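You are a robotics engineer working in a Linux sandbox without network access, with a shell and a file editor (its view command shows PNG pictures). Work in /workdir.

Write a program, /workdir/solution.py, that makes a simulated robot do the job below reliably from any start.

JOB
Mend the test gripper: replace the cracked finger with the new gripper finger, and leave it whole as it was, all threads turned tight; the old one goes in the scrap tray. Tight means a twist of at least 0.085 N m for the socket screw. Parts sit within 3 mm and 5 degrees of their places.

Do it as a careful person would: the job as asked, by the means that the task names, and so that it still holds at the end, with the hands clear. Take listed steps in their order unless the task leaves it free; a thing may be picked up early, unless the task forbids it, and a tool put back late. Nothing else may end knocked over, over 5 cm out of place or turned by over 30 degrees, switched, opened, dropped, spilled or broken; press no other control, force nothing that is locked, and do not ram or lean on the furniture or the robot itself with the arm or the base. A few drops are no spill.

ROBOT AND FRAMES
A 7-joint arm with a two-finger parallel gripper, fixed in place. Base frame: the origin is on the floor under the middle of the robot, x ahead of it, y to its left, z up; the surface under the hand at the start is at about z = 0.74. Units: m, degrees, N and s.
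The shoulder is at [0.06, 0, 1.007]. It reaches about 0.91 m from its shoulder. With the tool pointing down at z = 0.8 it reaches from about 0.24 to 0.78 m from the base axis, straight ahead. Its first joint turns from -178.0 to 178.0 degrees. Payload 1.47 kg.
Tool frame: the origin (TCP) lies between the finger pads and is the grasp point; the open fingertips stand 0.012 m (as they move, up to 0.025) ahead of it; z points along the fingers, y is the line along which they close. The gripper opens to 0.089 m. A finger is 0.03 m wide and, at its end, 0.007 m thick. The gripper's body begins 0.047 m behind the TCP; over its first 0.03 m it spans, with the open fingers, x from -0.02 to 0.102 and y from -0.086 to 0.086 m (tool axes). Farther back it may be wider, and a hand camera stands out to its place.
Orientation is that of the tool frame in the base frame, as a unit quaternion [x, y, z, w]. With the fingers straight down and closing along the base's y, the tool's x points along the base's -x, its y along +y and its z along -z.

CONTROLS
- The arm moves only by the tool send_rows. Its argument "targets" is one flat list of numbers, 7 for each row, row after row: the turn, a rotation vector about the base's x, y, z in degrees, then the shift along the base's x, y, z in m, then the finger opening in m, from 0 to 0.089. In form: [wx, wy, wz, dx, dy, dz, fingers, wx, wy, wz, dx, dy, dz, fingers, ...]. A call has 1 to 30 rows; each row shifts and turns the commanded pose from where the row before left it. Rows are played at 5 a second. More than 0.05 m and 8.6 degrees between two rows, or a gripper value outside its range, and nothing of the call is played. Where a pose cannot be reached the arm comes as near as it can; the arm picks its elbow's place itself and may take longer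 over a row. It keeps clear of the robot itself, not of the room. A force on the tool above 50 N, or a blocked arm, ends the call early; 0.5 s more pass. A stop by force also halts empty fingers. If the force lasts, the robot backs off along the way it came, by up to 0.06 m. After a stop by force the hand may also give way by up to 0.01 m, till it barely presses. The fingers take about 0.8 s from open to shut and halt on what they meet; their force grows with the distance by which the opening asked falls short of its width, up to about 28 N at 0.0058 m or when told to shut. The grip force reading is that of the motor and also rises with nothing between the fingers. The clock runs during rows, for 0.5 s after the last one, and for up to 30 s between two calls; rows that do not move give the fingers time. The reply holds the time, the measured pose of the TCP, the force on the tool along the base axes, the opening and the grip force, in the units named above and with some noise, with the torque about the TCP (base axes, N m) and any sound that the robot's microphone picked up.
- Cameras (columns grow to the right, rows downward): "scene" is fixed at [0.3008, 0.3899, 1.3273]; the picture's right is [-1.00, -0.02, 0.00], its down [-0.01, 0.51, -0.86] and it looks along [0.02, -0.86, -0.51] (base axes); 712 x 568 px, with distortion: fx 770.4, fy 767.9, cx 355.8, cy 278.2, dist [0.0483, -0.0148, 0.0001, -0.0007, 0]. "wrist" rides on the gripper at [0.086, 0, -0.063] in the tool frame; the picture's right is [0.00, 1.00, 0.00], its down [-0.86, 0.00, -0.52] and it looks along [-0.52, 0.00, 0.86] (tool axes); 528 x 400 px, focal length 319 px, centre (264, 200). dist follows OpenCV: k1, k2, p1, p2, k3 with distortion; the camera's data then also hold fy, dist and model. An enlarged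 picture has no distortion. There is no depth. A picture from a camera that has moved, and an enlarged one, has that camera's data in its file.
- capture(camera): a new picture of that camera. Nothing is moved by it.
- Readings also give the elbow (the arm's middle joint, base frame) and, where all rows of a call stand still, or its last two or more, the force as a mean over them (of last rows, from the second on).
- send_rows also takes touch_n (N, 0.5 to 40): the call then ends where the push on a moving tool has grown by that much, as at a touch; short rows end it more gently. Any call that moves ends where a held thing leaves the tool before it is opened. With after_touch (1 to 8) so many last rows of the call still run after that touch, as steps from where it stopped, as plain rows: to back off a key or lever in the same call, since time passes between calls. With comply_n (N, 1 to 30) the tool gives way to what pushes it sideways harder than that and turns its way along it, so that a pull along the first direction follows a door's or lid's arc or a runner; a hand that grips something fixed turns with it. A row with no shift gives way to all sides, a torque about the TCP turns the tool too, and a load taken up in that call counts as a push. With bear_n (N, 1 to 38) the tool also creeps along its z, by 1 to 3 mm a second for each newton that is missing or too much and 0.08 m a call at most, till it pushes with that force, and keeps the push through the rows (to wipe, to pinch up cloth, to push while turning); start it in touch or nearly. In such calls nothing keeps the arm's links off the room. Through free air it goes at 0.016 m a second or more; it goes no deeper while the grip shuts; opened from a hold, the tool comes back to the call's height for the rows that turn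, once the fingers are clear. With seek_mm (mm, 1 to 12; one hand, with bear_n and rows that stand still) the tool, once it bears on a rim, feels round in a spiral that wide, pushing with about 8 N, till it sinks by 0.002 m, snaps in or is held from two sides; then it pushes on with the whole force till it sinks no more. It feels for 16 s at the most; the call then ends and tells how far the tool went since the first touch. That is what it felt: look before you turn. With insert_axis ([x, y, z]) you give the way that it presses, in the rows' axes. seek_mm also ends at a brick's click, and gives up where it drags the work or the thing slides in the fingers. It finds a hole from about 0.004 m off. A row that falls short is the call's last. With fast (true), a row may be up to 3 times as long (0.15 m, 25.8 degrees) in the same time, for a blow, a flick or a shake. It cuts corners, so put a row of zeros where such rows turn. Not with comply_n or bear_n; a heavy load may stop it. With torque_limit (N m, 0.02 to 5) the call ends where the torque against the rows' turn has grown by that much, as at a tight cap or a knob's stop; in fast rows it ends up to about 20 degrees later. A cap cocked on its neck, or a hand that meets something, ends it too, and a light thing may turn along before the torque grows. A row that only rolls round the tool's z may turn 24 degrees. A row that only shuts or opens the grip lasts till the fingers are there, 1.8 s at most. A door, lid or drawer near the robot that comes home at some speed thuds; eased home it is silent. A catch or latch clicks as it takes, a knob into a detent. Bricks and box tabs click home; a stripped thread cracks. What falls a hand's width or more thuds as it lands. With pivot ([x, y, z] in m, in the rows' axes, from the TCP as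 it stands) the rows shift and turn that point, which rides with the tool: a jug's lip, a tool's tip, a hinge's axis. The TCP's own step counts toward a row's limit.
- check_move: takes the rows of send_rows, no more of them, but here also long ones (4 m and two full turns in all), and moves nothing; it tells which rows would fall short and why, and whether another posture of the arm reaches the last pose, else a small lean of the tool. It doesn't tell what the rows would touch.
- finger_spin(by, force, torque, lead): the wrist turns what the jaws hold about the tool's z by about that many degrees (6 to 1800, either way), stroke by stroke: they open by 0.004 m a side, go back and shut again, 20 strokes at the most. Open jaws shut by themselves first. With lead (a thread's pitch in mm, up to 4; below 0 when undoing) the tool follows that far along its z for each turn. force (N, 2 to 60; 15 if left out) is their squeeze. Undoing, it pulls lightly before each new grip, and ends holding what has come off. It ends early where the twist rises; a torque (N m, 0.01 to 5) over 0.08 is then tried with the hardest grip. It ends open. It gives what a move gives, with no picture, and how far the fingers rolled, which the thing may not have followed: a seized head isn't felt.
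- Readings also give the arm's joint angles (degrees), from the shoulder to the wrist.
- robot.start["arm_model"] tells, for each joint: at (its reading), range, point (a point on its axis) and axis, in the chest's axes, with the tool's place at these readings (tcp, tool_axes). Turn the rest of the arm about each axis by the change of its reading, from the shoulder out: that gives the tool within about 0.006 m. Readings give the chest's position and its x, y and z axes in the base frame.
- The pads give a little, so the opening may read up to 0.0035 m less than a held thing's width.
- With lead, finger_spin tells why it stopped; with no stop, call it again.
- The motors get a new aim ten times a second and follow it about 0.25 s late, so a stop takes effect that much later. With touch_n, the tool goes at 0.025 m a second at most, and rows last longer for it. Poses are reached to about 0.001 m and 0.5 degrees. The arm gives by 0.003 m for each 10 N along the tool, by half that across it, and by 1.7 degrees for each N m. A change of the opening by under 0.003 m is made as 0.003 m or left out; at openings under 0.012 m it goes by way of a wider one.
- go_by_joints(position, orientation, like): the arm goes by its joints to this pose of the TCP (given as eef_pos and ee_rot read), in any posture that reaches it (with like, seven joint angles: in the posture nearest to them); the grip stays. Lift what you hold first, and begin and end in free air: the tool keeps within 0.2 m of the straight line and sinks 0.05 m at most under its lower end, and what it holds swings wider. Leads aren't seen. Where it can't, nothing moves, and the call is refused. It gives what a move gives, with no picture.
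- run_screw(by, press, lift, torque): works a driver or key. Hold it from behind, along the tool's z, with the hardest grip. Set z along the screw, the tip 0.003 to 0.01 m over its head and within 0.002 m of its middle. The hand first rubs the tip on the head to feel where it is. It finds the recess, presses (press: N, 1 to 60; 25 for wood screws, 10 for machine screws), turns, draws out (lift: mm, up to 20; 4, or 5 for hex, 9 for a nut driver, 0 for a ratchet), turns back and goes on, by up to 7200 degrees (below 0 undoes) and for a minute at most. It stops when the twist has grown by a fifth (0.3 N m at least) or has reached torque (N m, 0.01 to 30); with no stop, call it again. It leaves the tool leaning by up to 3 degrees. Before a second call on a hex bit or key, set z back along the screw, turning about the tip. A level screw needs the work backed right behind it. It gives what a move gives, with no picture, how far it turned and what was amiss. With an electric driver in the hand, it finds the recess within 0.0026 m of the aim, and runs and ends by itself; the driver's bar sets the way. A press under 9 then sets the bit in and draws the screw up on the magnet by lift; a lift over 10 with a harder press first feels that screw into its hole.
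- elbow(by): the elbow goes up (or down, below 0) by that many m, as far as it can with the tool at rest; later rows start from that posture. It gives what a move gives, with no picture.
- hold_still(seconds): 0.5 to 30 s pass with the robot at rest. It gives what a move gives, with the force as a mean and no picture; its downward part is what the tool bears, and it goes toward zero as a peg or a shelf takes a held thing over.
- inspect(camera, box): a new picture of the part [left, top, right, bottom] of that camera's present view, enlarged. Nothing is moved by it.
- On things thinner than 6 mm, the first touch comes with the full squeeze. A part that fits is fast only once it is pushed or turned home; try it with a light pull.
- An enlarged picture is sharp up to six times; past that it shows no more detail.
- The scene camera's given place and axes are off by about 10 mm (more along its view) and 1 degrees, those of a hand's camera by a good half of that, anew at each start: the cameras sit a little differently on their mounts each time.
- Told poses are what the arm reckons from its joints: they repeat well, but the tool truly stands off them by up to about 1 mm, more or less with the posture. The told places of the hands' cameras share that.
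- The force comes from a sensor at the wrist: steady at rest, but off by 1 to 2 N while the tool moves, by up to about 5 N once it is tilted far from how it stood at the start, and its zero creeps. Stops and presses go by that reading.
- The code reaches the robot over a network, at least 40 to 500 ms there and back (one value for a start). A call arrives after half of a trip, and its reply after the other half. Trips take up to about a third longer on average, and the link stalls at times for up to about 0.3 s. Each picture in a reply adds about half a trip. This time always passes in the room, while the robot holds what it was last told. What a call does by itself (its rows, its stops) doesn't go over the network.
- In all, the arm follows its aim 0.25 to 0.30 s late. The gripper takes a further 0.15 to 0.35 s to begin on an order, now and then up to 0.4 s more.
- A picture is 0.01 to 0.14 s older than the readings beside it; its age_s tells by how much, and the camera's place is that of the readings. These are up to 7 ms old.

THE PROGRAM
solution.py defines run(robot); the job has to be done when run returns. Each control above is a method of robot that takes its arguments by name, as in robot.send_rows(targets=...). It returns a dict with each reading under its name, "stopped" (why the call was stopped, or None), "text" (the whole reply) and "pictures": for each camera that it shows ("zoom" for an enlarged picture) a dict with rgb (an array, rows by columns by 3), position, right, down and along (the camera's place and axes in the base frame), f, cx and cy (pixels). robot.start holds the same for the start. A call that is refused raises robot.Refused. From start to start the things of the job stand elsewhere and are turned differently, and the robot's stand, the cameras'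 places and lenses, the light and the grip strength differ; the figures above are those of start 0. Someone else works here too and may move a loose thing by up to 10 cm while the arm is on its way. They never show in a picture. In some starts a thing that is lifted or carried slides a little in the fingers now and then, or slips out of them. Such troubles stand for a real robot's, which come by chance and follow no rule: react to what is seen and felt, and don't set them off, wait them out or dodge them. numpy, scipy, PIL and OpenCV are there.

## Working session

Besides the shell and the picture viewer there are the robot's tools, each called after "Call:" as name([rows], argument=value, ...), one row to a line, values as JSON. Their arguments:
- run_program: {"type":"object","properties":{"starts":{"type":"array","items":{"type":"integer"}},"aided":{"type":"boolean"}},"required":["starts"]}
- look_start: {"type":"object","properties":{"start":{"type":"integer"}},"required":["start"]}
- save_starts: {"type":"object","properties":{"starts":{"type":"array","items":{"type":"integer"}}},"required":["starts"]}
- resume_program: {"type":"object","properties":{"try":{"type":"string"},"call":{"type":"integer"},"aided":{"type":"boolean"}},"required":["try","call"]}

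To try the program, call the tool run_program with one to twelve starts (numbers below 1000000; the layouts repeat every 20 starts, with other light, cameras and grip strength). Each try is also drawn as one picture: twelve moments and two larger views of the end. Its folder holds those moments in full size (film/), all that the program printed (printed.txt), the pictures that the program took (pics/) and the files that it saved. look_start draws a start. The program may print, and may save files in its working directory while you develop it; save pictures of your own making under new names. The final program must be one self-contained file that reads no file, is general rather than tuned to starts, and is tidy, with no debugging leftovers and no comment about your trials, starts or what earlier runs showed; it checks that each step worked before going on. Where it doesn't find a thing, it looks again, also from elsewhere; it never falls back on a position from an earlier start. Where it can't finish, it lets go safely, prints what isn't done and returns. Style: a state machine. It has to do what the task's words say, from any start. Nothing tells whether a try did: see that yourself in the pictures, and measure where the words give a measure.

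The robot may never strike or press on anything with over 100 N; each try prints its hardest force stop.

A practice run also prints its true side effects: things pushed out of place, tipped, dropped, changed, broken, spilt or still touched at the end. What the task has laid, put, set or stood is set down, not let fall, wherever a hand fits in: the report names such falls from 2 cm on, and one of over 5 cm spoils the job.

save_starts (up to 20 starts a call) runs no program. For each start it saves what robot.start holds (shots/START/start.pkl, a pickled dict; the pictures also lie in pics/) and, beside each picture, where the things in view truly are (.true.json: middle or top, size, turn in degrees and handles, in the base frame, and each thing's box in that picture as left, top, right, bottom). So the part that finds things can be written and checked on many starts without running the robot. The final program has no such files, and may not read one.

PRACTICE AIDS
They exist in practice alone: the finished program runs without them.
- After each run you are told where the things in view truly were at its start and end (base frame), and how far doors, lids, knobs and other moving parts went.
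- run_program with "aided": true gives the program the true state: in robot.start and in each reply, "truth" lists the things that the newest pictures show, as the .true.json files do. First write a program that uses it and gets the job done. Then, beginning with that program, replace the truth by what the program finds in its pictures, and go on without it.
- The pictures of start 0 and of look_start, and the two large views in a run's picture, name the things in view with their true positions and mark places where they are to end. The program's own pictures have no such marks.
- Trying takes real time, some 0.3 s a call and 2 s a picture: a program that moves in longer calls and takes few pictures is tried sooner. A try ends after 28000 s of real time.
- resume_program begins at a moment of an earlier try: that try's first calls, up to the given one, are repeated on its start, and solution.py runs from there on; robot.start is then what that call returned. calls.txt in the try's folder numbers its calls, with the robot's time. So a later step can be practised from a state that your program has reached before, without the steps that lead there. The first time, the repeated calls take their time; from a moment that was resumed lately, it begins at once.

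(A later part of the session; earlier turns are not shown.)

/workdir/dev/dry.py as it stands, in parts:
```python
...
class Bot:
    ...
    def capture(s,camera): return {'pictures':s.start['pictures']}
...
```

View /workdir/runs/064_start601/film.png

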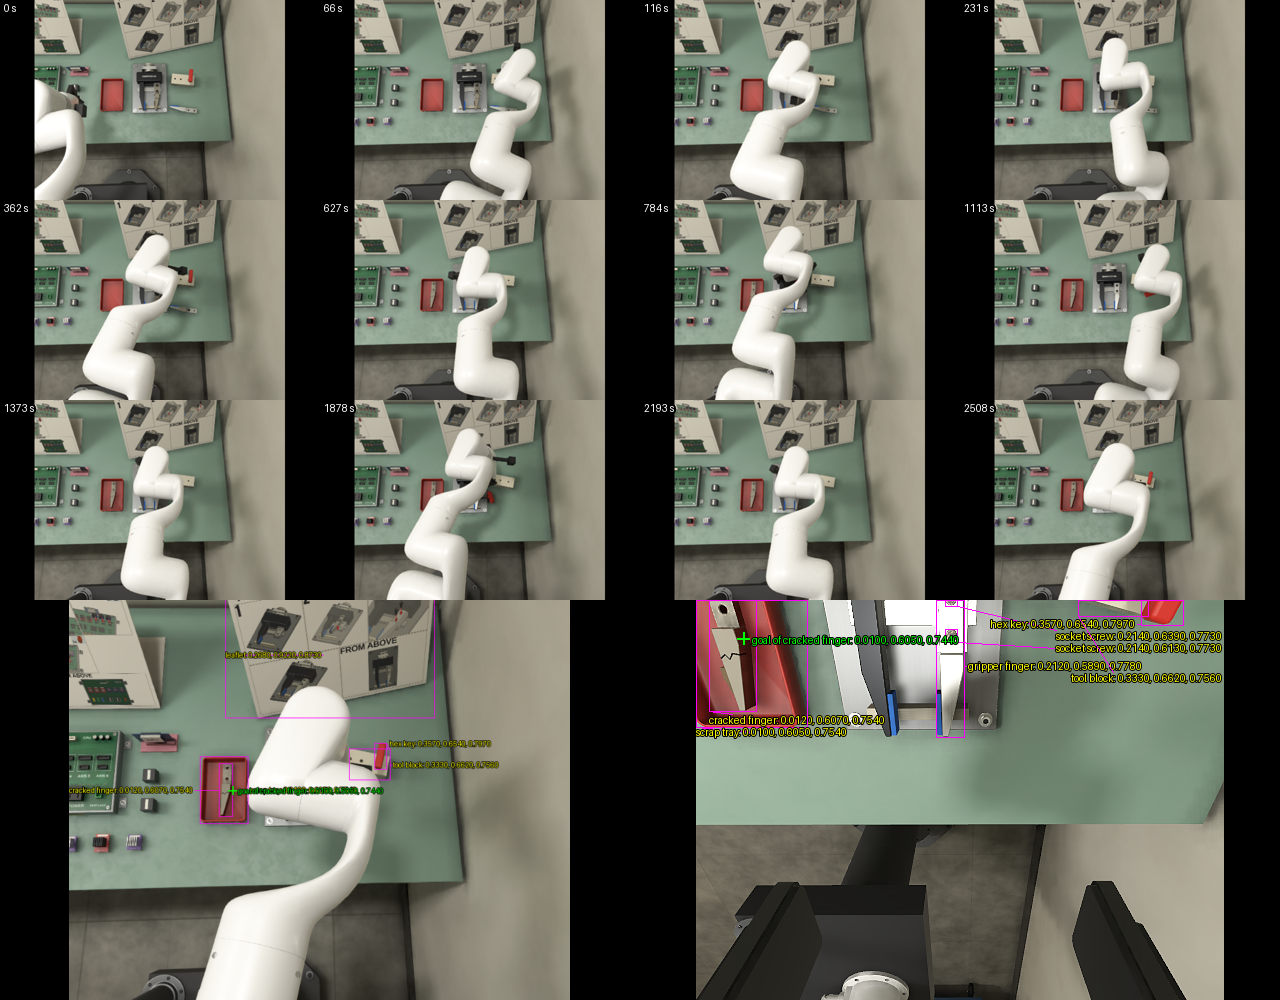

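View /workdir/runs/064_start609/film.png

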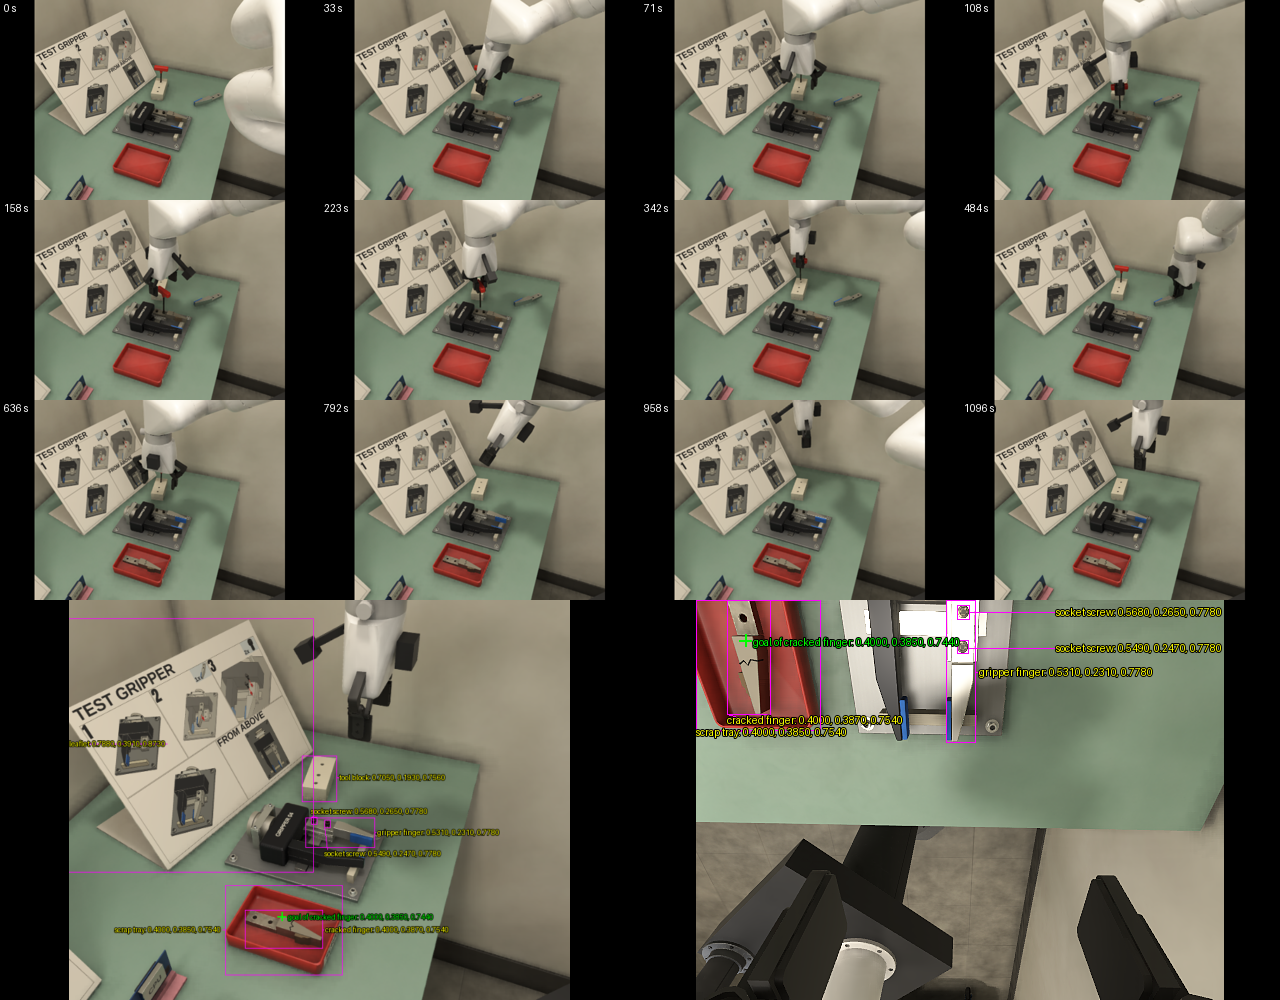

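```bash
cd /workdir; ls runs/064_start601/pics | tail -30 | tr '\n' ' '; grep -n "def measure_screws" -A40 solution.py; grep -n "def empty_hand" -A32 solution.py; grep -n "def do_up" -A62 solution.py; grep -n "    def run(self" -A50 solution.py
```

```text
948_zoom.json 948_zoom.png 949_wrist.json 949_wrist.png 950_zoom.json 950_zoom.png 959_zoom.json 959_zoom.png 962_zoom.json 962_zoom.png 964_zoom.json 964_zoom.png 966_zoom.json 966_zoom.png 968_zoom.json 968_zoom.png 970_zoom.json 970_zoom.png 972_zoom.json 972_zoom.png 973_wrist.json 973_wrist.png 982_wrist.json 982_wrist.png 983_zoom.json 983_zoom.png 987_zoom.json 987_zoom.png 995_wrist.json 995_wrist.png 1791:    def measure_screws(self):
1792-        """Finds where the screws in the test gripper are; gives how far each stands above its seat."""
1793-        views, present = self.screw_views(), self.screws_that_are("seated", "free", "started", "tight")
1794-        for x in present:
1795-            self.screws[x].pose = self.fit_screw(x, views, box([0], [0], np.linspace(0, FREE, 5)), 3, 0.0012)
1796-        return {x: self.screws[x].pose.p[2] - self.screw_seat(x).p[2] for x in present}
1797-
1798-    # ---- the key
1799-
1800-    def tipped(self, pose, hold, fits):
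1801-        """An upright pose of the key, tipped towards the robot by as little as lets a hold reach it, or None."""
1802-        axis = turn(UP, self.arm.bearing(pose.p) - 90)[:, 0]
1803-        poses = (Pose(pose.p, turn(axis, tilt) @ pose.R) for tilt in range(0, 13, 2))
1804-        return first(poses, lambda pose: fits(pose * hold.inverse()))
1805-
1806-    def stow_pose(self, hold):
1807-        """An upright pose of the key in its block that a hold reaches, or None.
1808-
1809-        Held by the handle, the key goes in as it stood; held by the shaft, as nearly so as the arm allows.
1810-        """
1811-        def swing(pose):
1812-            return abs(wrap((pose * hold.inverse()).yaw - self.arm.bearing(rest.p)) + self.arm.wrist)
1813-
1814-        def possible(pose):
1815-            return (all(self.tipped(pose.shifted(z * UP), hold, fits) for z in (0.002, 0.016, 0.037, 0.045))
1816-                    and first(handle_grips(pose, 0), lambda grip: fits(grip, grip.shifted(0.04 * UP))))
1817-
1818-        fits, rest = self.fitting(HANDLE_WIDTH + PLAY, self.key), self.key_at_rest()
1819-        skews = [0] if abs(hold.R[1, 1]) > 0.7 else sorted(range(90, -91, -15), key=abs)
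1820-        poses = [pose for skew in skews
1821-                 for pose in sorted((Pose.flat(rest.p, rest.yaw + skew + flip) for flip in (0, 180)), key=swing)]
1822-        return first(poses, possible)
1823-
1824-    def take_key(self):
1825-        def grip():
1826-            fits, grips = self.fitting(HANDLE_WIDTH + PLAY, self.key), handle_grips(self.key.pose, self.frame.yaw)
1827-            return sure(first(grips, lambda pose: fits(pose, pose.shifted(0.05 * UP))))
1828-
1829-        if self.screws_that_are("started") or any(screw.fumbles for screw in self.screws.values()):
1830-            self.measure_screws()
1831-        self.spread(OPEN)
2066:    def empty_hand(self):
2067-        """A screw that has slipped may still lie on top of the shut pads, so they open close over a free spot."""
2068-        screw = self.first_that_is("slipped")
2069-        way_up, fits = self.way_up(screw), self.fitting(HEAD_WIDTH + SNUG, screw)
2070-        spots = self.free_spots(screw, way_up)
2071-        spots.sort(key=lambda spot: not way_up(screw.lying(*spot[:2], -spot[2])))
2072-        tools = (holding(point, (0, 0, FINGERTIP), yaw + side) for point, yaw, _ in spots for side in (90, -90))
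2073-        tool = sure(first(tools, fits))
2074-        self.travel(tool.shifted(0.015 * UP))
2075-        self.arm.shift(-0.02 * UP, step=0.003, touch=3)
2076-        self.arm.shift(0.002 * UP)
2077-        self.arm.open(HEAD_WIDTH + 0.003)
2078-        self.robot.hold_still(seconds=1.0)
2079-        self.arm.open(HEAD_WIDTH + SNUG)
2080-        self.arm.shift(0.03 * UP)
2081-        screw.lose(tool.p)
2082-        return self.plan
2083-
2084-    def way_up(self, thing):
2085-        """Gives a function that finds for a stray thing's pose a grip from which it can go on to its place, or None."""
2086-        grips, goal = {self.old: (finger_grips, self.tray_pose), self.key: (raising_key_grips, self.stow_pose)}.get(
2087-            thing, (raising_screw_grips, partial(self.mouth_for, thing)))
2088-        access = self.access(thing)
2089-        return lambda pose: first(access(grips(pose)), lambda grip: goal(grip[0].inverse() * pose))
2090-
2091-    def fetch_new(self):
2092-        """Presses the new finger home if it is nearly in its channel, else lays it on the bench the right way up."""
2093-        new, fits = self.new, self.fitting(FINGER_WIDTH + PLAY, self.new)
2094-        askew = np.linalg.norm(turn_between(new.pose.R, self.seat.R))
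2095-        if np.linalg.norm(new.pose.p - self.seat.p) < 0.007 and askew < 15:
2096-            self.take(new, finger_grip(self.seat).shifted(0.003 * UP), FINGER_WIDTH)
2097-            lifted = self.arm.aim.shifted(0.004 * UP)
2098-            self.arm.move(lifted, lifted.shifted(-(SHORT + 0.001) * self.seat.R[:, 0]))
1621:    def do_up(self):
1622-        """Runs the screw in, more gently near its seat, and then pulls it tight."""
1623-        brisk = (self.top[2] - SEAT) / PITCH * 360 - 450
1624-        while self.turned < brisk + 1800:
1625-            early = self.turned < brisk
1626-            self.regrip(26 if early else 4)
1627-            if self.stroke(360, 24 if early else 12, 0.12):
1628-                for _ in range(8):
1629-                    if abs(self.arm.torque[2]) < TIGHT and self.arm.wrist_room(self.sense) > 0:
1630-                        self.arm.twist(self.sense * 4, 4)
1631-                if abs(self.arm.torque[2]) >= TIGHT:
1632-                    self.arm.twist(-self.sense * 6, 6)
1633-                    return True
1634-        raise Trouble(f"{self.screw.name} does not come tight")
1635-
1636-
1637-# ---------------------------------------------------------------- the job
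1638-
1639-# Where the lettering is in the tool frame, and the tool's heading (from straight out) and pitch.
1640-CALIBRATION_VIEWS = (((0.04, 0, 0.12), 0, 10), ((0.04, 0.06, 0.12), 0, 10), ((0.04, -0.06, 0.12), 0, 10),
1641-                     ((0, 0, 0.11), 85, 25), ((0, 0, 0.10), 85, 0), ((0, 0, 0.05), 0, 0),
1642-                     ((0, 0, 0.09), -85, 0), ((0.04, 0.02, 0.11), -85, 25))
1643-# How a finger may have slid and turned between the pads.
1644-FINGER_SLIDES = [Pose([x, 0, z], turn([0, 1, 0], angle))
1645-                 for x, z, angle in product((-0.003, 0, 0.003), (0, 0.004, 0.008), (0, -6, 6))]
1646-SHORT = 0.0025      # the new finger is set down this far from the channel's end stop
1647-
1648-
1649-class Job(Workplace):
1650-    """The state machine. Each state is a method that returns the next one; plan picks it from how things stand."""
1651-
1652-    def run(self):
1653-        state, troubles = self.find_gripper, Counter()
1654-        for _ in range(600):
1655-            name = state.__name__
1656-            try:
1657-                state = state()
1658-                if name != "plan":
1659-                    troubles[name] = self.misses = 0
1660-            except (Trouble, self.robot.Refused, ValueError) as trouble:
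1661-                print(f"{name}: {trouble}")
1662-                if isinstance(trouble, Dropped):
1663-                    self.note_drop()
1664-                troubles[name] += 5 if isinstance(trouble, Bumped) else 1
1665-                self.misses += 1
1666-                state = None if troubles[name] > 12 else self.plan if self.old.pose else state
1667-            if state is None:
1668-                break
1669-        self.clear_hand()
1670-        print("\n".join(f"not done: {what}" for what in self.left_to_do()) or "done")
1671-
1672-    def note_drop(self):
1673-        thing = self.held
1674-        thing.lose(self.held_pose().p)
1675-        if thing.fall is SCREW_FALL:
1676-            thing.place = "slipped"
1677-        self.held = self.arm.held_width = None
1678-
1679-    def plan(self):
1680-        if self.held and self.misses % 5 == 4:
1681-            return self.put_down
1682-        if self.held is self.key:
1683-            if self.arm.held_width == HANDLE_WIDTH and self.misses < 2 and self.screws_that_are("seated", "started"):
1652:    def run(self):
1653-        state, troubles = self.find_gripper, Counter()
1654-        for _ in range(600):
1655-            name = state.__name__
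1656-            try:
1657-                state = state()
1658-                if name != "plan":
1659-                    troubles[name] = self.misses = 0
1660-            except (Trouble, self.robot.Refused, ValueError) as trouble:
1661-                print(f"{name}: {trouble}")
1662-                if isinstance(trouble, Dropped):
1663-                    self.note_drop()
1664-                troubles[name] += 5 if isinstance(trouble, Bumped) else 1
1665-                self.misses += 1
1666-                state = None if troubles[name] > 12 else self.plan if self.old.pose else state
1667-            if state is None:
1668-                break
1669-        self.clear_hand()
1670-        print("\n".join(f"not done: {what}" for what in self.left_to_do()) or "done")
1671-
1672-    def note_drop(self):
1673-        thing = self.held
1674-        thing.lose(self.held_pose().p)
1675-        if thing.fall is SCREW_FALL:
1676-            thing.place = "slipped"
1677-        self.held = self.arm.held_width = None
1678-
1679-    def plan(self):
1680-        if self.held and self.misses % 5 == 4:
1681-            return self.put_down
1682-        if self.held is self.key:
1683-            if self.arm.held_width == HANDLE_WIDTH and self.misses < 2 and self.screws_that_are("seated", "started"):
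1684-                return self.undo if self.screws_that_are("seated") else self.tighten
1685-            return self.stow_key
1686-        if self.held:
1687-            return {self.old: self.scrap_old, self.new: self.fit_new}.get(self.held, self.insert_screw)
1688-        if self.first_that_is("slipped"):
1689-            return self.empty_hand
1690-        if abs(self.arm.upper_arm) > TWISTED:
1691-            return self.unwind
1692-        if self.first_that_is("unknown"):
1693-            return self.check_thing
1694-        if self.first_that_is("astray"):
1695-            return self.fetch_new if self.first_that_is("astray") is self.new else self.fetch_stray
1696-        if self.new.place == "bench" and not self.handy(self.fitting(FINGER_WIDTH + PLAY, self.new), self.new.pose):
1697-            return self.turn_new
1698-        if self.screws_that_are("seated", "started"):
1699-            return self.take_key
1700-        if self.screws_that_are("free"):
1701-            return self.take_screw
1702-        if self.old.place == "channel":
```

View /workdir/runs/064_start610/film.png

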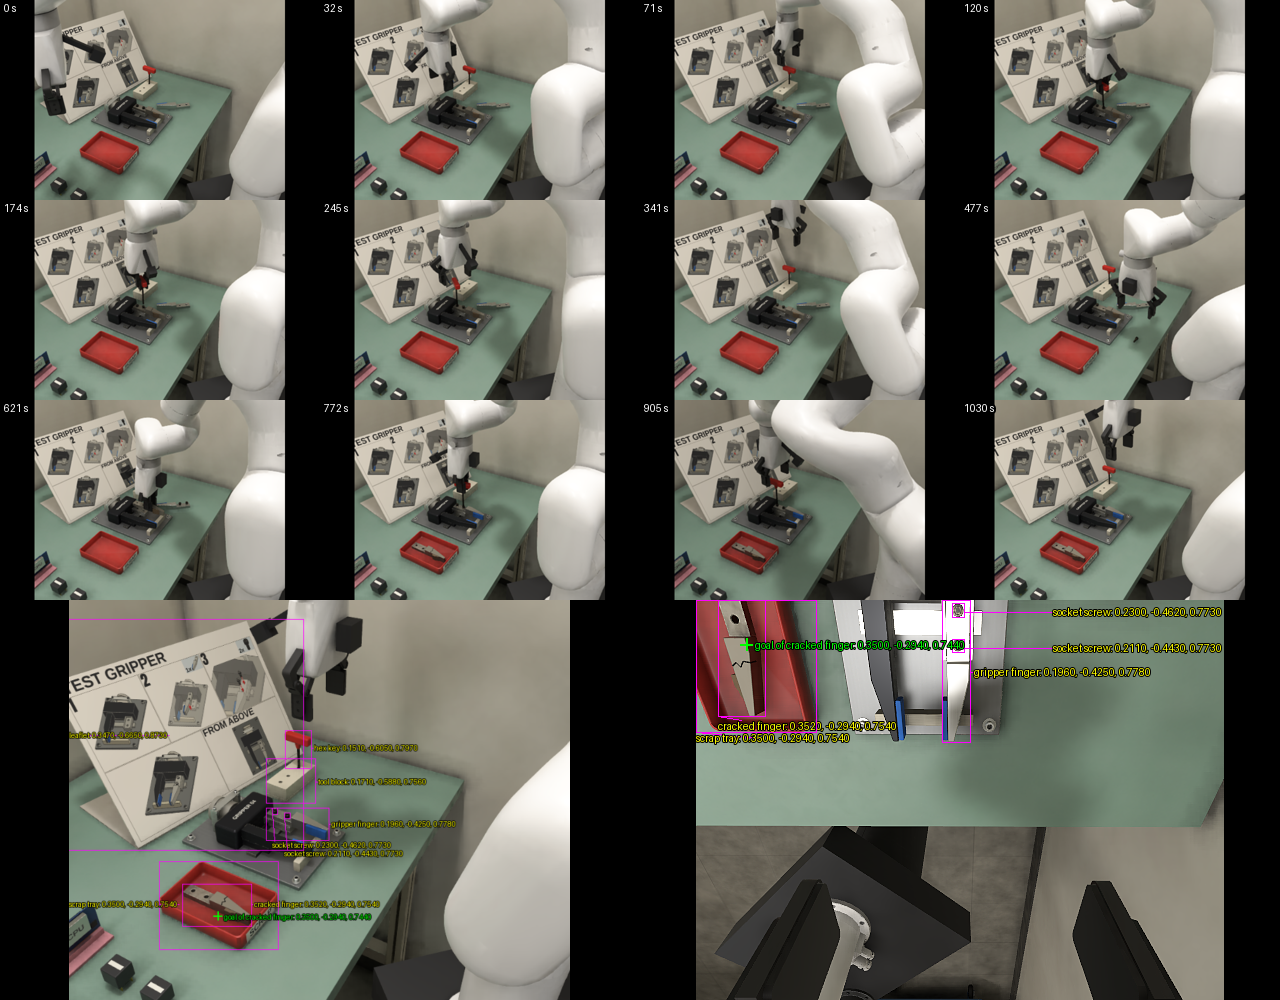

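```bash
cd /workdir; sed -n 195,260p runs/064_start610/calls.txt | tr '\n' ';'; echo; ls runs/064_start610/pics | grep png | awk -F_ '$1>=195 && $1<=260' | tr '\n' ' '; echo; ls runs/064_start610/film; grep -n "def travel" -A62 solution.py; grep -n "def free_spots" -A30 solution.py;  grep -n "def screw_views" -A32 solution.py; ls runs/064_start601/pics | grep png | sort -n | tail -12 | tr '\n' ' '
```

```text
195 383.2 s inspect;196 385.1 s send_rows;197 405.5 s send_rows;198 406.8 s elbow;199 408.9 s send_rows;200 425.2 s send_rows;201 426.6 s elbow;202 429.0 s send_rows;203 430.1 s send_rows;204 431.5 s send_rows;205 433.3 s hold_still;206 434.9 s send_rows;207 436.1 s send_rows;208 438.0 s send_rows;209 441.0 s send_rows;210 442.4 s elbow;211 444.2 s send_rows;212 446.1 s send_rows;213 448.0 s send_rows;214 449.8 s send_rows;215 452.1 s go_by_joints;216 454.0 s go_by_joints;217 456.0 s go_by_joints;218 458.3 s send_rows;219 459.5 s elbow;220 459.8 s capture;221 463.1 s send_rows;222 463.4 s capture;223 470.6 s send_rows;224 471.7 s elbow;225 472.1 s inspect;226 476.9 s send_rows;227 477.2 s inspect;228 487.3 s send_rows;229 494.2 s send_rows;230 496.6 s send_rows;231 498.0 s elbow;232 499.2 s send_rows;233 501.0 s send_rows;234 502.7 s send_rows;235 504.3 s send_rows;236 510.3 s send_rows;237 515.2 s send_rows;238 515.5 s inspect;239 516.0 s inspect;240 517.8 s send_rows;241 518.9 s send_rows;242 519.9 s send_rows;243 521.0 s send_rows;244 522.0 s send_rows;245 524.8 s send_rows;246 525.1 s inspect;247 526.8 s send_rows;248 528.2 s send_rows;249 530.0 s send_rows;250 532.5 s send_rows;251 532.8 s inspect;252 537.6 s send_rows;253 538.0 s inspect;254 541.9 s send_rows;255 542.2 s capture;256 545.4 s send_rows;257 545.7 s capture;258 550.5 s send_rows;259 550.8 s inspect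;260 557.1 s send_rows;
197_zoom.png 198_wrist.png 199_zoom.png 210_zoom.png 214_zoom.png 217_wrist.png 219_wrist.png 221_zoom.png 224_zoom.png 232_zoom.png 233_zoom.png 
00_0s.png
01_32s.png
02_71s.png
03_120s.png
04_174s.png
05_245s.png
06_341s.png
07_477s.png
08_621s.png
09_772s.png
10_905s.png
11_1030s.png
1000:    def travel(self, goal):
1001-        """Goes to a pose in free air, lifting the hand and what it holds over whatever is in between."""
1002-        skyline, points = Skyline(self.others()), cloud(hand_shape(self.arm.gap))
1003-        if self.held:
1004-            points = np.r_[points, self.hold(cloud([part.corners for part in self.held.shape]))]
1005-        poses = [pose.shifted(self.past_wall(pose, points) * self.frame.R[:, 1]) for pose in self.route(goal)]
1006-        lifts = np.array([max(0.0, HOVER - 0.001 - skyline.headroom(pose(points))) for pose in poses])
1007-        heights = np.array([pose.p[2] for pose in poses]) + lifts
1008-        heights = np.maximum.reduce([heights, np.r_[heights[1:], 0] * (np.r_[lifts[1:], 0] > 0),
1009-                                     np.r_[0, heights[:-1]] * (np.r_[0, lifts[:-1]] > 0)])
1010-        heights = np.minimum(np.maximum.accumulate(heights), np.maximum.accumulate(heights[::-1])[::-1])
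1011-        self.follow([Pose([*pose.p[:2], z], pose.R) for pose, z in zip(poses, heights)] + [goal])
1012-        self.arm.tare()
1013-
1014-    def follow(self, poses):
1015-        """Goes along poses in stages, each too short for the elbow to wander to the wall."""
1016-        def safe_rows():
1017-            return int((self.frame.local(self.arm.elbow)[1] - ELBOW_LIMIT) / ELBOW_DRIFT)
1018-
1019-        while poses:
1020-            rows = max(4, safe_rows())
1021-            self.arm.move(*poses[:rows])
1022-            poses = poses[rows:]
1023-            if not self.held or safe_rows() < 4:
1024-                self.arm.raise_elbow()
1025-
1026-    def spread(self, opening):
1027-        """Sets the empty hand's opening, first rising if there is no room for that."""
1028-        lack = HOVER - Skyline(self.others()).headroom(self.arm.pose(cloud(hand_shape(opening))))
1029-        if lack > 0.003:
1030-            self.arm.shift(lack * UP)
1031-        self.arm.open(opening)
1032-
1033-    def tool_for(self, pose):
1034-        """Where the tool has to be for the held thing to take a pose."""
1035-        return pose * self.hold.inverse()
1036-
1037-    def held_pose(self):
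1038-        return self.arm.pose * self.hold
1039-
1040-    def grasp(self, thing, width):
1041-        """Shuts the hand on a thing; the pads bring it to their middle and square it up."""
1042-        opening = self.arm.opening
1043-        if not self.arm.grip(width):
1044-            thing.lose()
1045-            self.arm.open(opening)
1046-            raise Trouble(f"the fingers did not get hold of {thing.name}")
1047-        hold = self.arm.pose.inverse() * thing.pose
1048-        middle = UP * (KEY_LENGTH if thing is self.key else width / 2)
1049-        across = max(np.r_[hold.R.T, -hold.R.T], key=lambda axis: axis[1])
1050-        squared = Rotation.from_rotvec(np.cross(across, [0, 1, 0])).as_matrix() @ hold.R
1051-        self.hold = Pose(hold(middle) * [1, 0, 1] - squared @ middle, squared)
1052-        self.held, self.misses = thing, 0
1053-        thing.place, thing.fumbles, thing.tried = "hand", 0, []
1054-
1055-    def take(self, thing, grip, width, play=PLAY):
1056-        """Comes down on a thing by feel and grasps it."""
1057-        thing.fumbles += 1
1058-        self.spread(width + play)
1059-        self.travel(grip.shifted(0.04 * UP))
1060-        self.arm.settle(grip.shifted(0.02 * UP))
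1061-        if self.arm.move(grip, step=0.004, touch=4) and self.arm.pose.p[2] > grip.p[2] + 0.005:
1062-            thing.lose()
1116:    def free_spots(self, thing, good=lambda rest: True):
1117-        """Some free places nearby where a thing would lie `good`, each as (point, heading, roll)."""
1118-        def free(rest):
1119-            ground = rest(body) * [1, 1, 0] + (BENCH + 0.001) * UP
1120-            return self.on_bench(ground) and skyline.headroom(ground) > 0 and good(rest)
1121-
1122-        skyline, fall = Skyline(self.others(thing)), thing.fall
1123-        body = cloud([np.r_[thing.corners - fall.margin, thing.corners + fall.margin]])
1124-        near = self.arm.pose.p if thing.place in ("hand", "slipped") else thing.pose.p
1125-        points = [self.frame(x, y, 0) for x in np.arange(-0.17, 0.05, 0.03) for y in np.arange(-0.23, 0.2, 0.03)]
1126-        spots = product(sorted(points, key=lambda point: np.linalg.norm(point - near)),
1127-                        self.frame.yaw + np.arange(-180, 180, 30), {rest for _, rest in fall.layings})
1128-        return list(islice((spot for spot in spots if free(thing.lying(*spot))), 100))
1129-
1130-    def laying(self, thing, hold, width, spots):
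1131-        """A thing's poses when let go and at rest, on the first of some spots where a hold allows that, or None."""
1132-        fits, hand = self.fitting(width + SNUG, thing), np.concatenate(hand_shape(width))
1133-        spins = (90, -90) if thing is self.key and on_end(thing.pose) else [0]
1134-        for (roll, rest_roll), spin in product(thing.fall.layings, spins):
1135-            if (thing.lying(0.004 * UP, 0, roll, spin) * hold.inverse())(hand)[:, 2].min() > 0:
1136-                for point, yaw, _ in (spot for spot in spots if spot[2] == rest_roll):
1137-                    pose = thing.lying(point, yaw, roll, spin)
1138-                    if fits(*(pose.shifted(z * UP) * hold.inverse() for z in (0.004, 0.04))):
1139-                        return pose, thing.lying(point, yaw, rest_roll)
1140-        return None
1141-
1142-    # ---- looking
1143-
1144-    def look(self, at=None, width=None):
1145-        """A view in which the held thing counts as part of the hand."""
1146-        view = self.eye.look(at, width)
1773:    def screw_views(self):
1774-        """Close views of the screws in the test gripper, from either side."""
1775-        middle, views = self.frame(0, 0, SEAT - BENCH), []
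1776-        for side in self.arm.sides():
1777-            self.travel(holding(middle, (0, 0, 0.13), self.frame.yaw + 90 * side))
1778-            views.append(self.look(middle, 0.06))
1779-        return views
1780-
1781-    def fit_screw(self, x, views, hops, axes, reach):
1782-        """Fits a screw's head along the first two or all three axes, starting from some places near its seat."""
1783-        places = [lambda d, hop=hop: self.screw_seat(x).shifted(hop + d @ np.eye(axes, 3)) for hop in hops]
1784-        pose, share = fit_best(views, screw_shape()[:1], places, axes, reach)
1785-        if share < 0.5:
1786-            if self.old.pose:
1787-                self.screws[x].lose()
1788-            raise Trouble(f"{self.screws[x].name} cannot be made out")
1789-        return pose
1790-
1791-    def measure_screws(self):
1792-        """Finds where the screws in the test gripper are; gives how far each stands above its seat."""
1793-        views, present = self.screw_views(), self.screws_that_are("seated", "free", "started", "tight")
1794-        for x in present:
1795-            self.screws[x].pose = self.fit_screw(x, views, box([0], [0], np.linspace(0, FREE, 5)), 3, 0.0012)
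1796-        return {x: self.screws[x].pose.p[2] - self.screw_seat(x).p[2] for x in present}
1797-
1798-    # ---- the key
1799-
1800-    def tipped(self, pose, hold, fits):
1801-        """An upright pose of the key, tipped towards the robot by as little as lets a hold reach it, or None."""
1802-        axis = turn(UP, self.arm.bearing(pose.p) - 90)[:, 0]
1803-        poses = (Pose(pose.p, turn(axis, tilt) @ pose.R) for tilt in range(0, 13, 2))
1804-        return first(poses, lambda pose: fits(pose * hold.inverse()))
1805-
1476_wrist.png 1477_zoom.png 1481_zoom.png 1488_wrist.png 1495_wrist.png 1498_zoom.png 1499_wrist.png 1500_zoom.png 1510_zoom.png 1513_zoom.png 1515_zoom.png 1517_zoom.png 
```

```bash
cd /workdir; cat > solution.py <<'E'
def run(robot):
    print(robot.start["text"][:1500])
    robot.capture(camera="scene")
    robot.capture(camera="wrist")
E
```

```text
(no output)
```

Call:
resume_program(try="064_start610", call=199)

```text
start 610: the program ran to its end; ended at 410 s after 2 calls; force stops 1, the hardest at 50 N; side effects: gr screw1 is still touched; picture: runs/065_start610/film.png
truly, at the start (base frame, m): gripper finger middle [0.094, -0.467, 0.75], turned 85.0 degrees; socket screw middle [0.23, -0.462, 0.773], turned -135.0 degrees; socket screw middle [0.211, -0.443, 0.773], turned -135.0 degrees; cracked finger middle [0.196, -0.425, 0.778], turned -135.0 degrees; scrap top [0.35, -0.294, 0.744], turned -135.0 degrees; plug-in relay middle [0.442, -0.152, 0.758], turned -135.0 degrees; plug-in relay middle [0.49, -0.2, 0.758], turned -135.0 degrees; processor card middle [0.545, -0.265, 0.776], turned -135.0 degrees; motor driver middle [0.407, -0.074, 0.753], turned -135.0 degrees; scrap tray middle [0.35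, -0.294, 0.754], turned -135.0 degrees; card stand middle [0.547, -0.267, 0.748], turned -135.0 degrees; motor driver middle [0.456, -0.025, 0.755], turned -135.0 degrees; motor driver middle [0.506, 0.025, 0.753], turned -135.0 degrees; motor driver middle [0.555, 0.074, 0.755], turned -135.0 degrees; leaflet middle [0.826, -0.247, 0.873], turned -135.0 degrees
truly, at the end (base frame, m): gripper finger middle [0.094, -0.467, 0.75], turned 85.0 degrees; socket screw middle [0.23, -0.461, 0.778], turned -82.0 degrees; socket screw middle [0.145, -0.288, 0.79], turned 135.0 degrees; cracked finger middle [0.196, -0.425, 0.778], turned -135.0 degrees; scrap top [0.35, -0.294, 0.744], turned -135.0 degrees; scrap tray middle [0.35, -0.294, 0.754], turned -135.0 degrees; tool block middle [0.171, -0.588, 0.756], turned -138.0 degrees; plug-in relay middle [0.442, -0.152, 0.758], turned -135.0 degrees; hex key middle [0.151, -0.608, 0.797], turned -138.0 degrees; plug-in relay middle [0.49, -0.2, 0.758], turned -135.0 degrees; processor card middle [0.545, -0.265, 0.776], turned -135.0 degrees; card stand middle [0.547, -0.267, 0.748], turned -135.0 degrees; leaflet middle [0.347, -0.665, 0.873], turned -146.0 degrees
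t: 408.9
eef_pos: [0.1513, -0.283, 0.7649]
ee_rot: [-0.385, 0.923, -0.002, 0.001]
ft_force: [0.4, 0.2, 1.2]
wrist_torque: [0.08, -0.01, 0.0]
finger_gap: 0.0
grip_force: 21.0
joint angles: [52.7, 9.3, -119.6, 163.5, 21.9, 22.4, 47.2]
elbow: [0.1091, -0.0102, 1.3003]
joints allow a turn about the tool's z of: [160.0, -230.0]
chest position: [-0.0001, 0.0001, 1.007]
chest axes: [[1.0, 0.0, 0.0], [0.0, 1.0, 0.0], [0.0, 0.0, 1.0]]
stops so far: 1, the hardest at 50 N
stopped in row 7: the force on the tool passed its limit at 50 N (the readings are from after the stop); the commanded pose is now the measured one
```

```bash
cd /workdir; cp dev/sol_064.py solution.py; cmp solution.py runs/064_start600/solution.py && echo restored; ls runs | tail -2; ls runs/065_start610/pics
```

```text
restored
064_start611
065_start610
241_scene.json
241_scene.png
242_wrist.json
242_wrist.png
```

View /workdir/runs/065_start610/film.png

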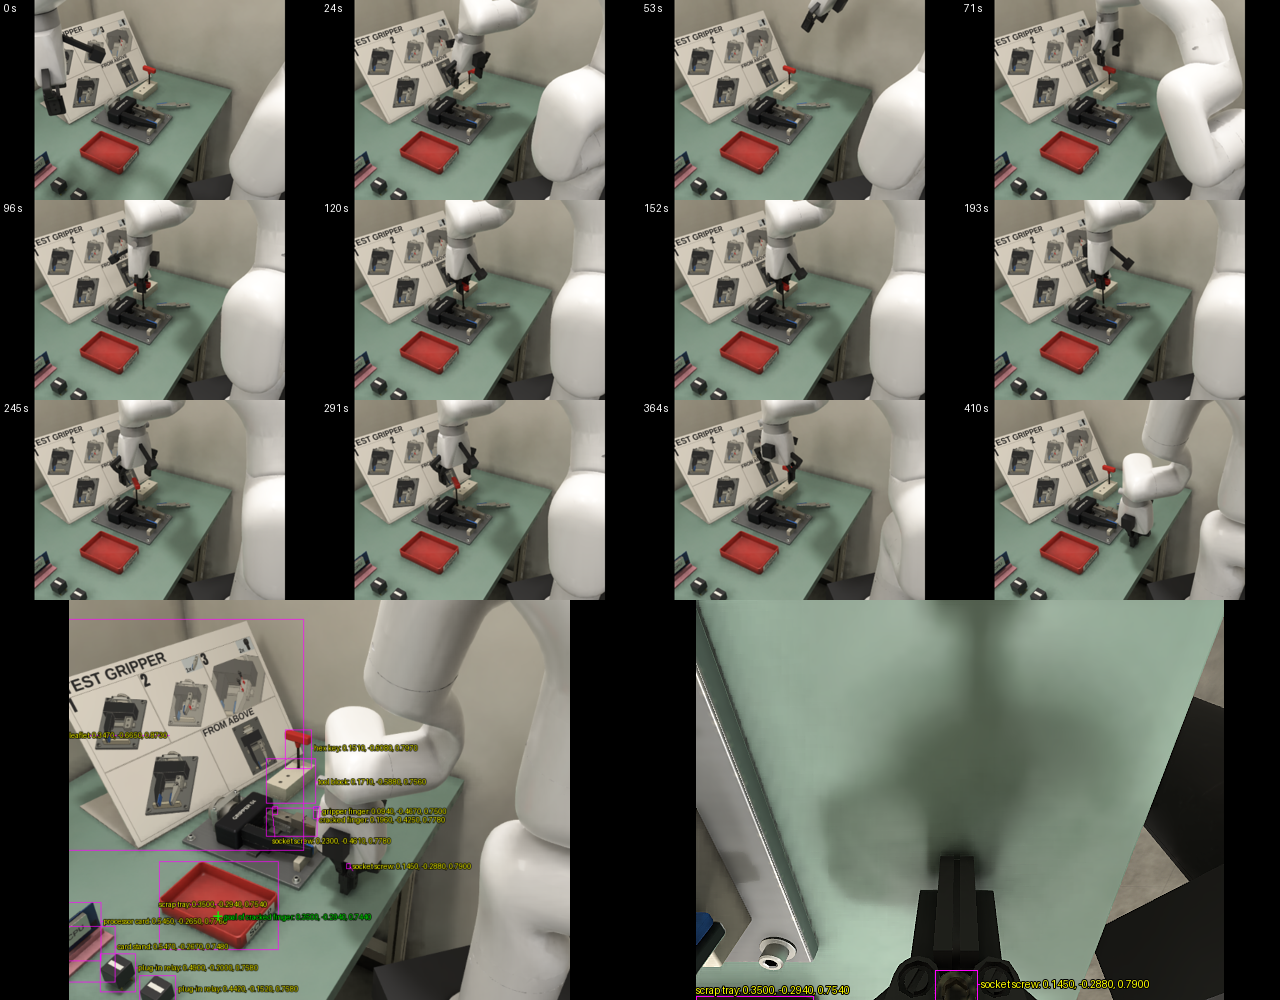

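```bash
cd /workdir; grep -n "^class Arm" -A175 solution.py; grep -n "def fitting" -A32 solution.py; grep -n "def route" -A25 solution.py
```

```text
632:class Arm:
633-    """Moves the tool. Raises when a move ends in a way that was not asked for."""
634-
635-    def __init__(self, robot):
636-        self.robot, start, model = robot, robot.start, robot.start["arm_model"]
637-        chest = Pose(start["chest position"], np.transpose(start["chest axes"]))
638-        self.joints = list(zip(chest(np.array(model["point"])), np.array(model["axis"]) @ chest.R.T, model["at"]))
639-        self.limits = np.transpose(model["range"])
640-        self.shoulder = np.array([*self.joints[0][0][:2], self.joints[1][0][2]])
641-        self.home = chest * Pose(model["tcp"], Rotation.from_matrix(np.transpose(model["tool_axes"])).as_matrix())
642-        self.opening = min(OPEN, start["finger_gap"])
643-        self.held_width = None
644-        self.gearing = 1.0      # the tool's turn for each degree of the wrist; the elbow makes up the rest
645-        self.zero = 0.0         # the upward force as it reads in free air; it creeps
646-        self.note(start)
647-
648-    def note(self, reply, aim=None):
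649-        """Takes in a reply. Rows start from the commanded pose, so that is kept track of beside the measured one."""
650-        self.pose = Pose(reply["eef_pos"], Rotation.from_quat(reply["ee_rot"]).as_matrix())
651-        self.gap, self.elbow = reply["finger_gap"], np.array(reply["elbow"])
652-        self.force, self.torque = reply["ft_force"][2], reply["wrist_torque"]
653-        self.angles = np.array(reply["joint angles"])
654-        self.upper_arm, self.wrist = self.angles[2], self.angles[6]
655-        if aim is None or np.linalg.norm(aim.p - self.pose.p) > 0.0015:
656-            self.aim = self.pose
657-        else:
658-            halfway = Rotation.from_rotvec(turn_between(aim.R, self.pose.R) / 2, degrees=True).as_matrix()
659-            self.aim = Pose((aim.p + self.pose.p) / 2, halfway @ aim.R)
660-
661-    def play(self, steps, **options):
662-        """Plays steps of (turn, shift); tells whether a stop that was asked for ended them."""
663-        if len(steps) > 30:
664-            return self.play(steps[:30], **options) or self.play(steps[30:], **options)
665-        targets = [float(value) for spin, shift in steps for value in (*spin, *shift, self.opening)]
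666-        reply, aim = self.robot.send_rows(targets=targets, **options), self.aim
667-        for spin, shift in steps:
668-            aim = Pose(aim.p + shift, Rotation.from_rotvec(spin, degrees=True).as_matrix() @ aim.R)
669-        stop = reply["stopped"] or ""
670-        self.note(reply, None if stop or "bear_n" in options else aim)
671-        if self.held_width and ("left the tool" in stop or self.gap < self.held_width - 0.0035):
672-            raise Dropped("it slipped out of the fingers")
673-        if "out of reach" in reply["text"]:
674-            raise Trouble("a pose was out of reach")
675-        if stop and "asked" not in stop:
676-            raise Bumped(stop)
677-        return bool(stop)
678-
679-    def tare(self):
680-        self.zero = self.force
681-
682-    def reading(self, push):
683-        """What the force reads while the tool pushes down so hard."""
684-        return max(1.0, float(push + self.zero))
685-
686-    def press(self, push, shifts):
687-        """Makes some shifts while creeping down, until the tool pushes so hard."""
688-        self.play([(np.zeros(3), shift) for shift in shifts], bear_n=self.reading(push), insert_axis=[0, 0, -1])
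689-
690-    def bearing(self, point):
691-        return heading(np.asarray(point) - self.shoulder)
692-
693-    def within_reach(self, pose):
694-        """A pose, drawn in towards the robot if the arm is too short for it."""
695-        wrist = pose(0, 0, -WRIST_BACK) - self.shoulder
696-        outward, beyond = unit(wrist * [1, 1, 0]), np.hypot(*wrist[:2]) - np.sqrt(STRETCH ** 2 - wrist[2] ** 2)
697-        if beyond < -0.04:
698-            return pose
699-        nearer = (pose.shifted(-by * outward) for by in max(0.0, beyond) + np.arange(0, 0.05, 0.004))
700-        return first(nearer, lambda pose: self.posture(pose.shifted(0.002 * outward)) is not None) or pose
701-
702-    def path(self, start, goal, step):
703-        """Poses along a straight line, one for each row; the wrist turns the way that keeps it in its range."""
704-        swing = wrap(goal.yaw - start.yaw)
705-        if abs(swing) > 8:
706-            before, after = self.bearing(start.p), self.bearing(goal.p)
707-            wound = self.wrist if start is self.aim else 0
708-            swing = wrap(after - before) - wrap(after - goal.yaw) + wound + wrap(before - start.yaw - wound)
709-        lean = turn(UP, -start.yaw) @ start.R
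710-        tilt = turn_between(lean, turn(UP, -goal.yaw) @ goal.R)
711-        rows = max(np.linalg.norm(goal.p - start.p) / step, (abs(swing) + np.linalg.norm(tilt)) / 7.5, 1)
712-        poses = [Pose(start.p + share * (goal.p - start.p), turn(UP, start.yaw + share * swing)
713-                      @ Rotation.from_rotvec(share * tilt, degrees=True).as_matrix() @ lean)
714-                 for share in np.linspace(0, 1, int(np.ceil(rows)) + 1)]
715-        return [self.within_reach(pose) for pose in poses]
716-
717-    def move(self, *goals, step=0.03, touch=None):
718-        """Goes straight from pose to pose; with touch (N), tells whether it met something on the way."""
719-        poses = [self.aim]
720-        for goal in goals:
721-            poses += self.path(poses[-1], goal, step)[1:]
722-        steps = [(turn_between(a.R, b.R), b.p - a.p) for a, b in zip(poses, poses[1:])]
723-        return self.play(steps, **({"touch_n": touch} if touch else {}))
724-
725-    def shift(self, by, step=0.02, touch=None):
726-        return self.move(self.aim.shifted(by), step=step, touch=touch)
727-
728-    def probe(self, aside, down):
729-        """Steps aside, goes down to a touch, and backs off it."""
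730-        rows, still = int(down / 0.003) + 1, np.zeros(3)
731-        steps = [(still, aside)] + [(still, -down / rows * UP)] * rows + [(still, BACK_OFF * UP)]
732-        return self.play(steps, touch_n=3, after_touch=1)
733-
734-    def settle(self, goal, point=(0, 0, 0)):
735-        """Goes to a pose nearby, bringing a point of the tool frame as exactly as the joints' steps allow."""
736-        self.move(goal, step=0.02)
737-        for _ in range(4):
738-            miss = (goal(point) - self.pose(point)) * [1, 1, 0]
739-            if np.linalg.norm(miss) < 0.0005:
740-                break
741-            self.shift(0.7 * miss)
742-
743-    def twist(self, degrees, per_row, **options):
744-        """Turns about the vertical, anticlockwise from above; rows over 8 degrees need an upright tool."""
745-        rows, wrist = int(np.ceil(abs(degrees) / per_row)) or 1, self.wrist
746-        axis = UP if per_row <= 8 else -self.aim.R[:, 2]
747-        stopped = self.play([(axis * degrees / rows, np.zeros(3))] * rows, **options)
748-        if abs(self.wrist - wrist) > 140 and not stopped:
749-            self.gearing = float(np.clip(abs(degrees / (self.wrist - wrist)), 1, 1.08))
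750-        return stopped
751-
752-    def wrist_room(self, sense):
753-        """How far the tool can still turn, anticlockwise (+1) or clockwise (-1)."""
754-        return (WRIST_LIMIT + sense * self.wrist) * self.gearing
755-
756-    def sides(self):
757-        """Left (+1) and right (-1), first the side to which the hand is turned."""
758-        return sorted((1, -1), key=lambda side: side * self.wrist)
759-
760-    def grip(self, width):
761-        """Shuts the hand; tells whether it then holds something of that width."""
762-        self.opening = SHUT
763-        with suppress(Bumped):      # a stop is also told when the thing springs out of the shutting hand
764-            self.play([(np.zeros(3), np.zeros(3))])
765-        self.held_width = width if -0.003 < self.gap - width < 0.002 else None
766-        return self.held_width is not None
767-
768-    def open(self, opening):
769-        self.opening, self.held_width = opening, None
770-        if abs(self.gap - opening) > 0.003:
771-            self.play([(np.zeros(3), np.zeros(3))])
772-
773-    def raise_elbow(self):
774-        """Brings the elbow back up if it has wandered to the side; the tool stays."""
775-        side = unit(np.cross(UP, self.pose(0, 0, -WRIST_BACK) - self.shoulder))
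776-        if abs((self.elbow - self.shoulder) @ side) > 0.05:
777-            self.note(self.robot.elbow(by=0.3))
778-
779-    def unwind(self, goal):
780-        """Goes to a pose high over the bench, ending with the elbow up and the upper arm untwisted."""
781-        for stages_left in range(4, 0, -1):
782-            if abs(self.wrist) > 125:       # the elbow cannot rise with the wrist near its end
783-                self.twist(self.wrist - 115 * np.sign(self.wrist), 8)
784-            self.raise_elbow()
785-            self.play([(np.zeros(3), (goal.p - self.aim.p) / stages_left / 5)] * 5)
786-        bearing, orientation = self.bearing(goal.p), Rotation.from_matrix(goal.R).as_quat().tolist()
787-        untwisted = [bearing, 0, 0, 105, 0, 75, wrap(bearing - goal.yaw)]
788-        for stages_left in range(int(abs(self.upper_arm) / 70) + 1, 0, -1):
789-            like = self.angles + (untwisted - self.angles) / stages_left
790-            self.note(self.robot.go_by_joints(position=goal.p.tolist(), orientation=orientation, like=like.tolist()))
791-        if abs(self.upper_arm) > TWISTED:
792-            raise Trouble("the upper arm stays twisted")
793-
794-    def posture(self, goal):
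795-        """Joint angles that reach a pose with the elbow up, or None."""
796-        bearing = self.bearing(goal.p)
797-        angles = np.array([bearing, 10, 0, 115, 0, 55, wrap(bearing - goal.yaw)])
798-        ease = np.array([1, 1, 0.1, 1, 1, 1, 1])
799-        for _ in range(25):
800-            link, axes = Pose(np.zeros(3), np.eye(3)), []
801-            for (point, axis, zero), angle in zip(self.joints, angles):
802-                axes.append((link(point), link.R @ axis))
803-                swing = turn(axis, angle - zero)
804-                link = link * Pose(point - swing @ point, swing)
805-            tool = link * self.home
806-            miss = np.r_[goal.p - tool.p, 0.3 * np.radians(turn_between(tool.R, goal.R))]
807-            if np.linalg.norm(miss) < 0.0005:
972:    def fitting(self, opening, *but, room=ROOM):
973-        """A test of whether the arm reaches some poses with the hand clear of all things but some."""
974-        def clear(pose):
975-            return skyline.headroom(pose(hand)) > (room - ROOM) / 2 - 0.002 and not self.past_wall(pose, hand)
976-
977-        skyline, hand = Skyline(self.others(*but), room), cloud(hand_shape(opening))
978-        return lambda *poses: all(map(clear, poses)) and self.arm.reaches(*poses)
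979-
980-    def access(self, thing, ways=EASY_WAYS):
981-        """A sieve for grips (pose, width) on a thing: it yields those that the hand gets to, with the play it has."""
982-        def sieve(grips):
983-            for (play, room, aside), (pose, width) in product(ways, grips):
984-                pose = pose.shifted(aside * pose.R[:, 1])
985-                if fitting(width + play, room)(pose, pose.shifted(0.04 * UP)):
986-                    yield pose, width, play
987-
988-        fitting = cache(lambda opening, room: self.fitting(opening, thing, room=room))
989-        return sieve
990-
991-    def route(self, goal):
992-        """Poses that lead to a goal: straight, or by way of an upright tool if the wrist cannot follow that."""
993-        start = self.arm.aim
994-        poses = self.arm.path(start, goal, 0.02)
995-        if max(start.R[2, 2], goal.R[2, 2]) > -0.97 and not self.arm.reaches(*poses[1:-1:2]):
996-            ways = [start, *(Pose(pose.p, tool_down(pose.yaw)) for pose in (start, goal)), goal]
997-            poses = [pose for a, b in zip(ways, ways[1:]) for pose in self.arm.path(a, b, 0.02)]
998-        return poses
999-
1000-    def travel(self, goal):
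1001-        """Goes to a pose in free air, lifting the hand and what it holds over whatever is in between."""
1002-        skyline, points = Skyline(self.others()), cloud(hand_shape(self.arm.gap))
1003-        if self.held:
1004-            points = np.r_[points, self.hold(cloud([part.corners for part in self.held.shape]))]
991:    def route(self, goal):
992-        """Poses that lead to a goal: straight, or by way of an upright tool if the wrist cannot follow that."""
993-        start = self.arm.aim
994-        poses = self.arm.path(start, goal, 0.02)
995-        if max(start.R[2, 2], goal.R[2, 2]) > -0.97 and not self.arm.reaches(*poses[1:-1:2]):
996-            ways = [start, *(Pose(pose.p, tool_down(pose.yaw)) for pose in (start, goal)), goal]
997-            poses = [pose for a, b in zip(ways, ways[1:]) for pose in self.arm.path(a, b, 0.02)]
998-        return poses
999-
1000-    def travel(self, goal):
1001-        """Goes to a pose in free air, lifting the hand and what it holds over whatever is in between."""
1002-        skyline, points = Skyline(self.others()), cloud(hand_shape(self.arm.gap))
1003-        if self.held:
1004-            points = np.r_[points, self.hold(cloud([part.corners for part in self.held.shape]))]
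1005-        poses = [pose.shifted(self.past_wall(pose, points) * self.frame.R[:, 1]) for pose in self.route(goal)]
1006-        lifts = np.array([max(0.0, HOVER - 0.001 - skyline.headroom(pose(points))) for pose in poses])
1007-        heights = np.array([pose.p[2] for pose in poses]) + lifts
1008-        heights = np.maximum.reduce([heights, np.r_[heights[1:], 0] * (np.r_[lifts[1:], 0] > 0),
1009-                                     np.r_[0, heights[:-1]] * (np.r_[0, lifts[:-1]] > 0)])
1010-        heights = np.minimum(np.maximum.accumulate(heights), np.maximum.accumulate(heights[::-1])[::-1])
1011-        self.follow([Pose([*pose.p[:2], z], pose.R) for pose, z in zip(poses, heights)] + [goal])
1012-        self.arm.tare()
1013-
1014-    def follow(self, poses):
1015-        """Goes along poses in stages, each too short for the elbow to wander to the wall."""
1016-        def safe_rows():
```

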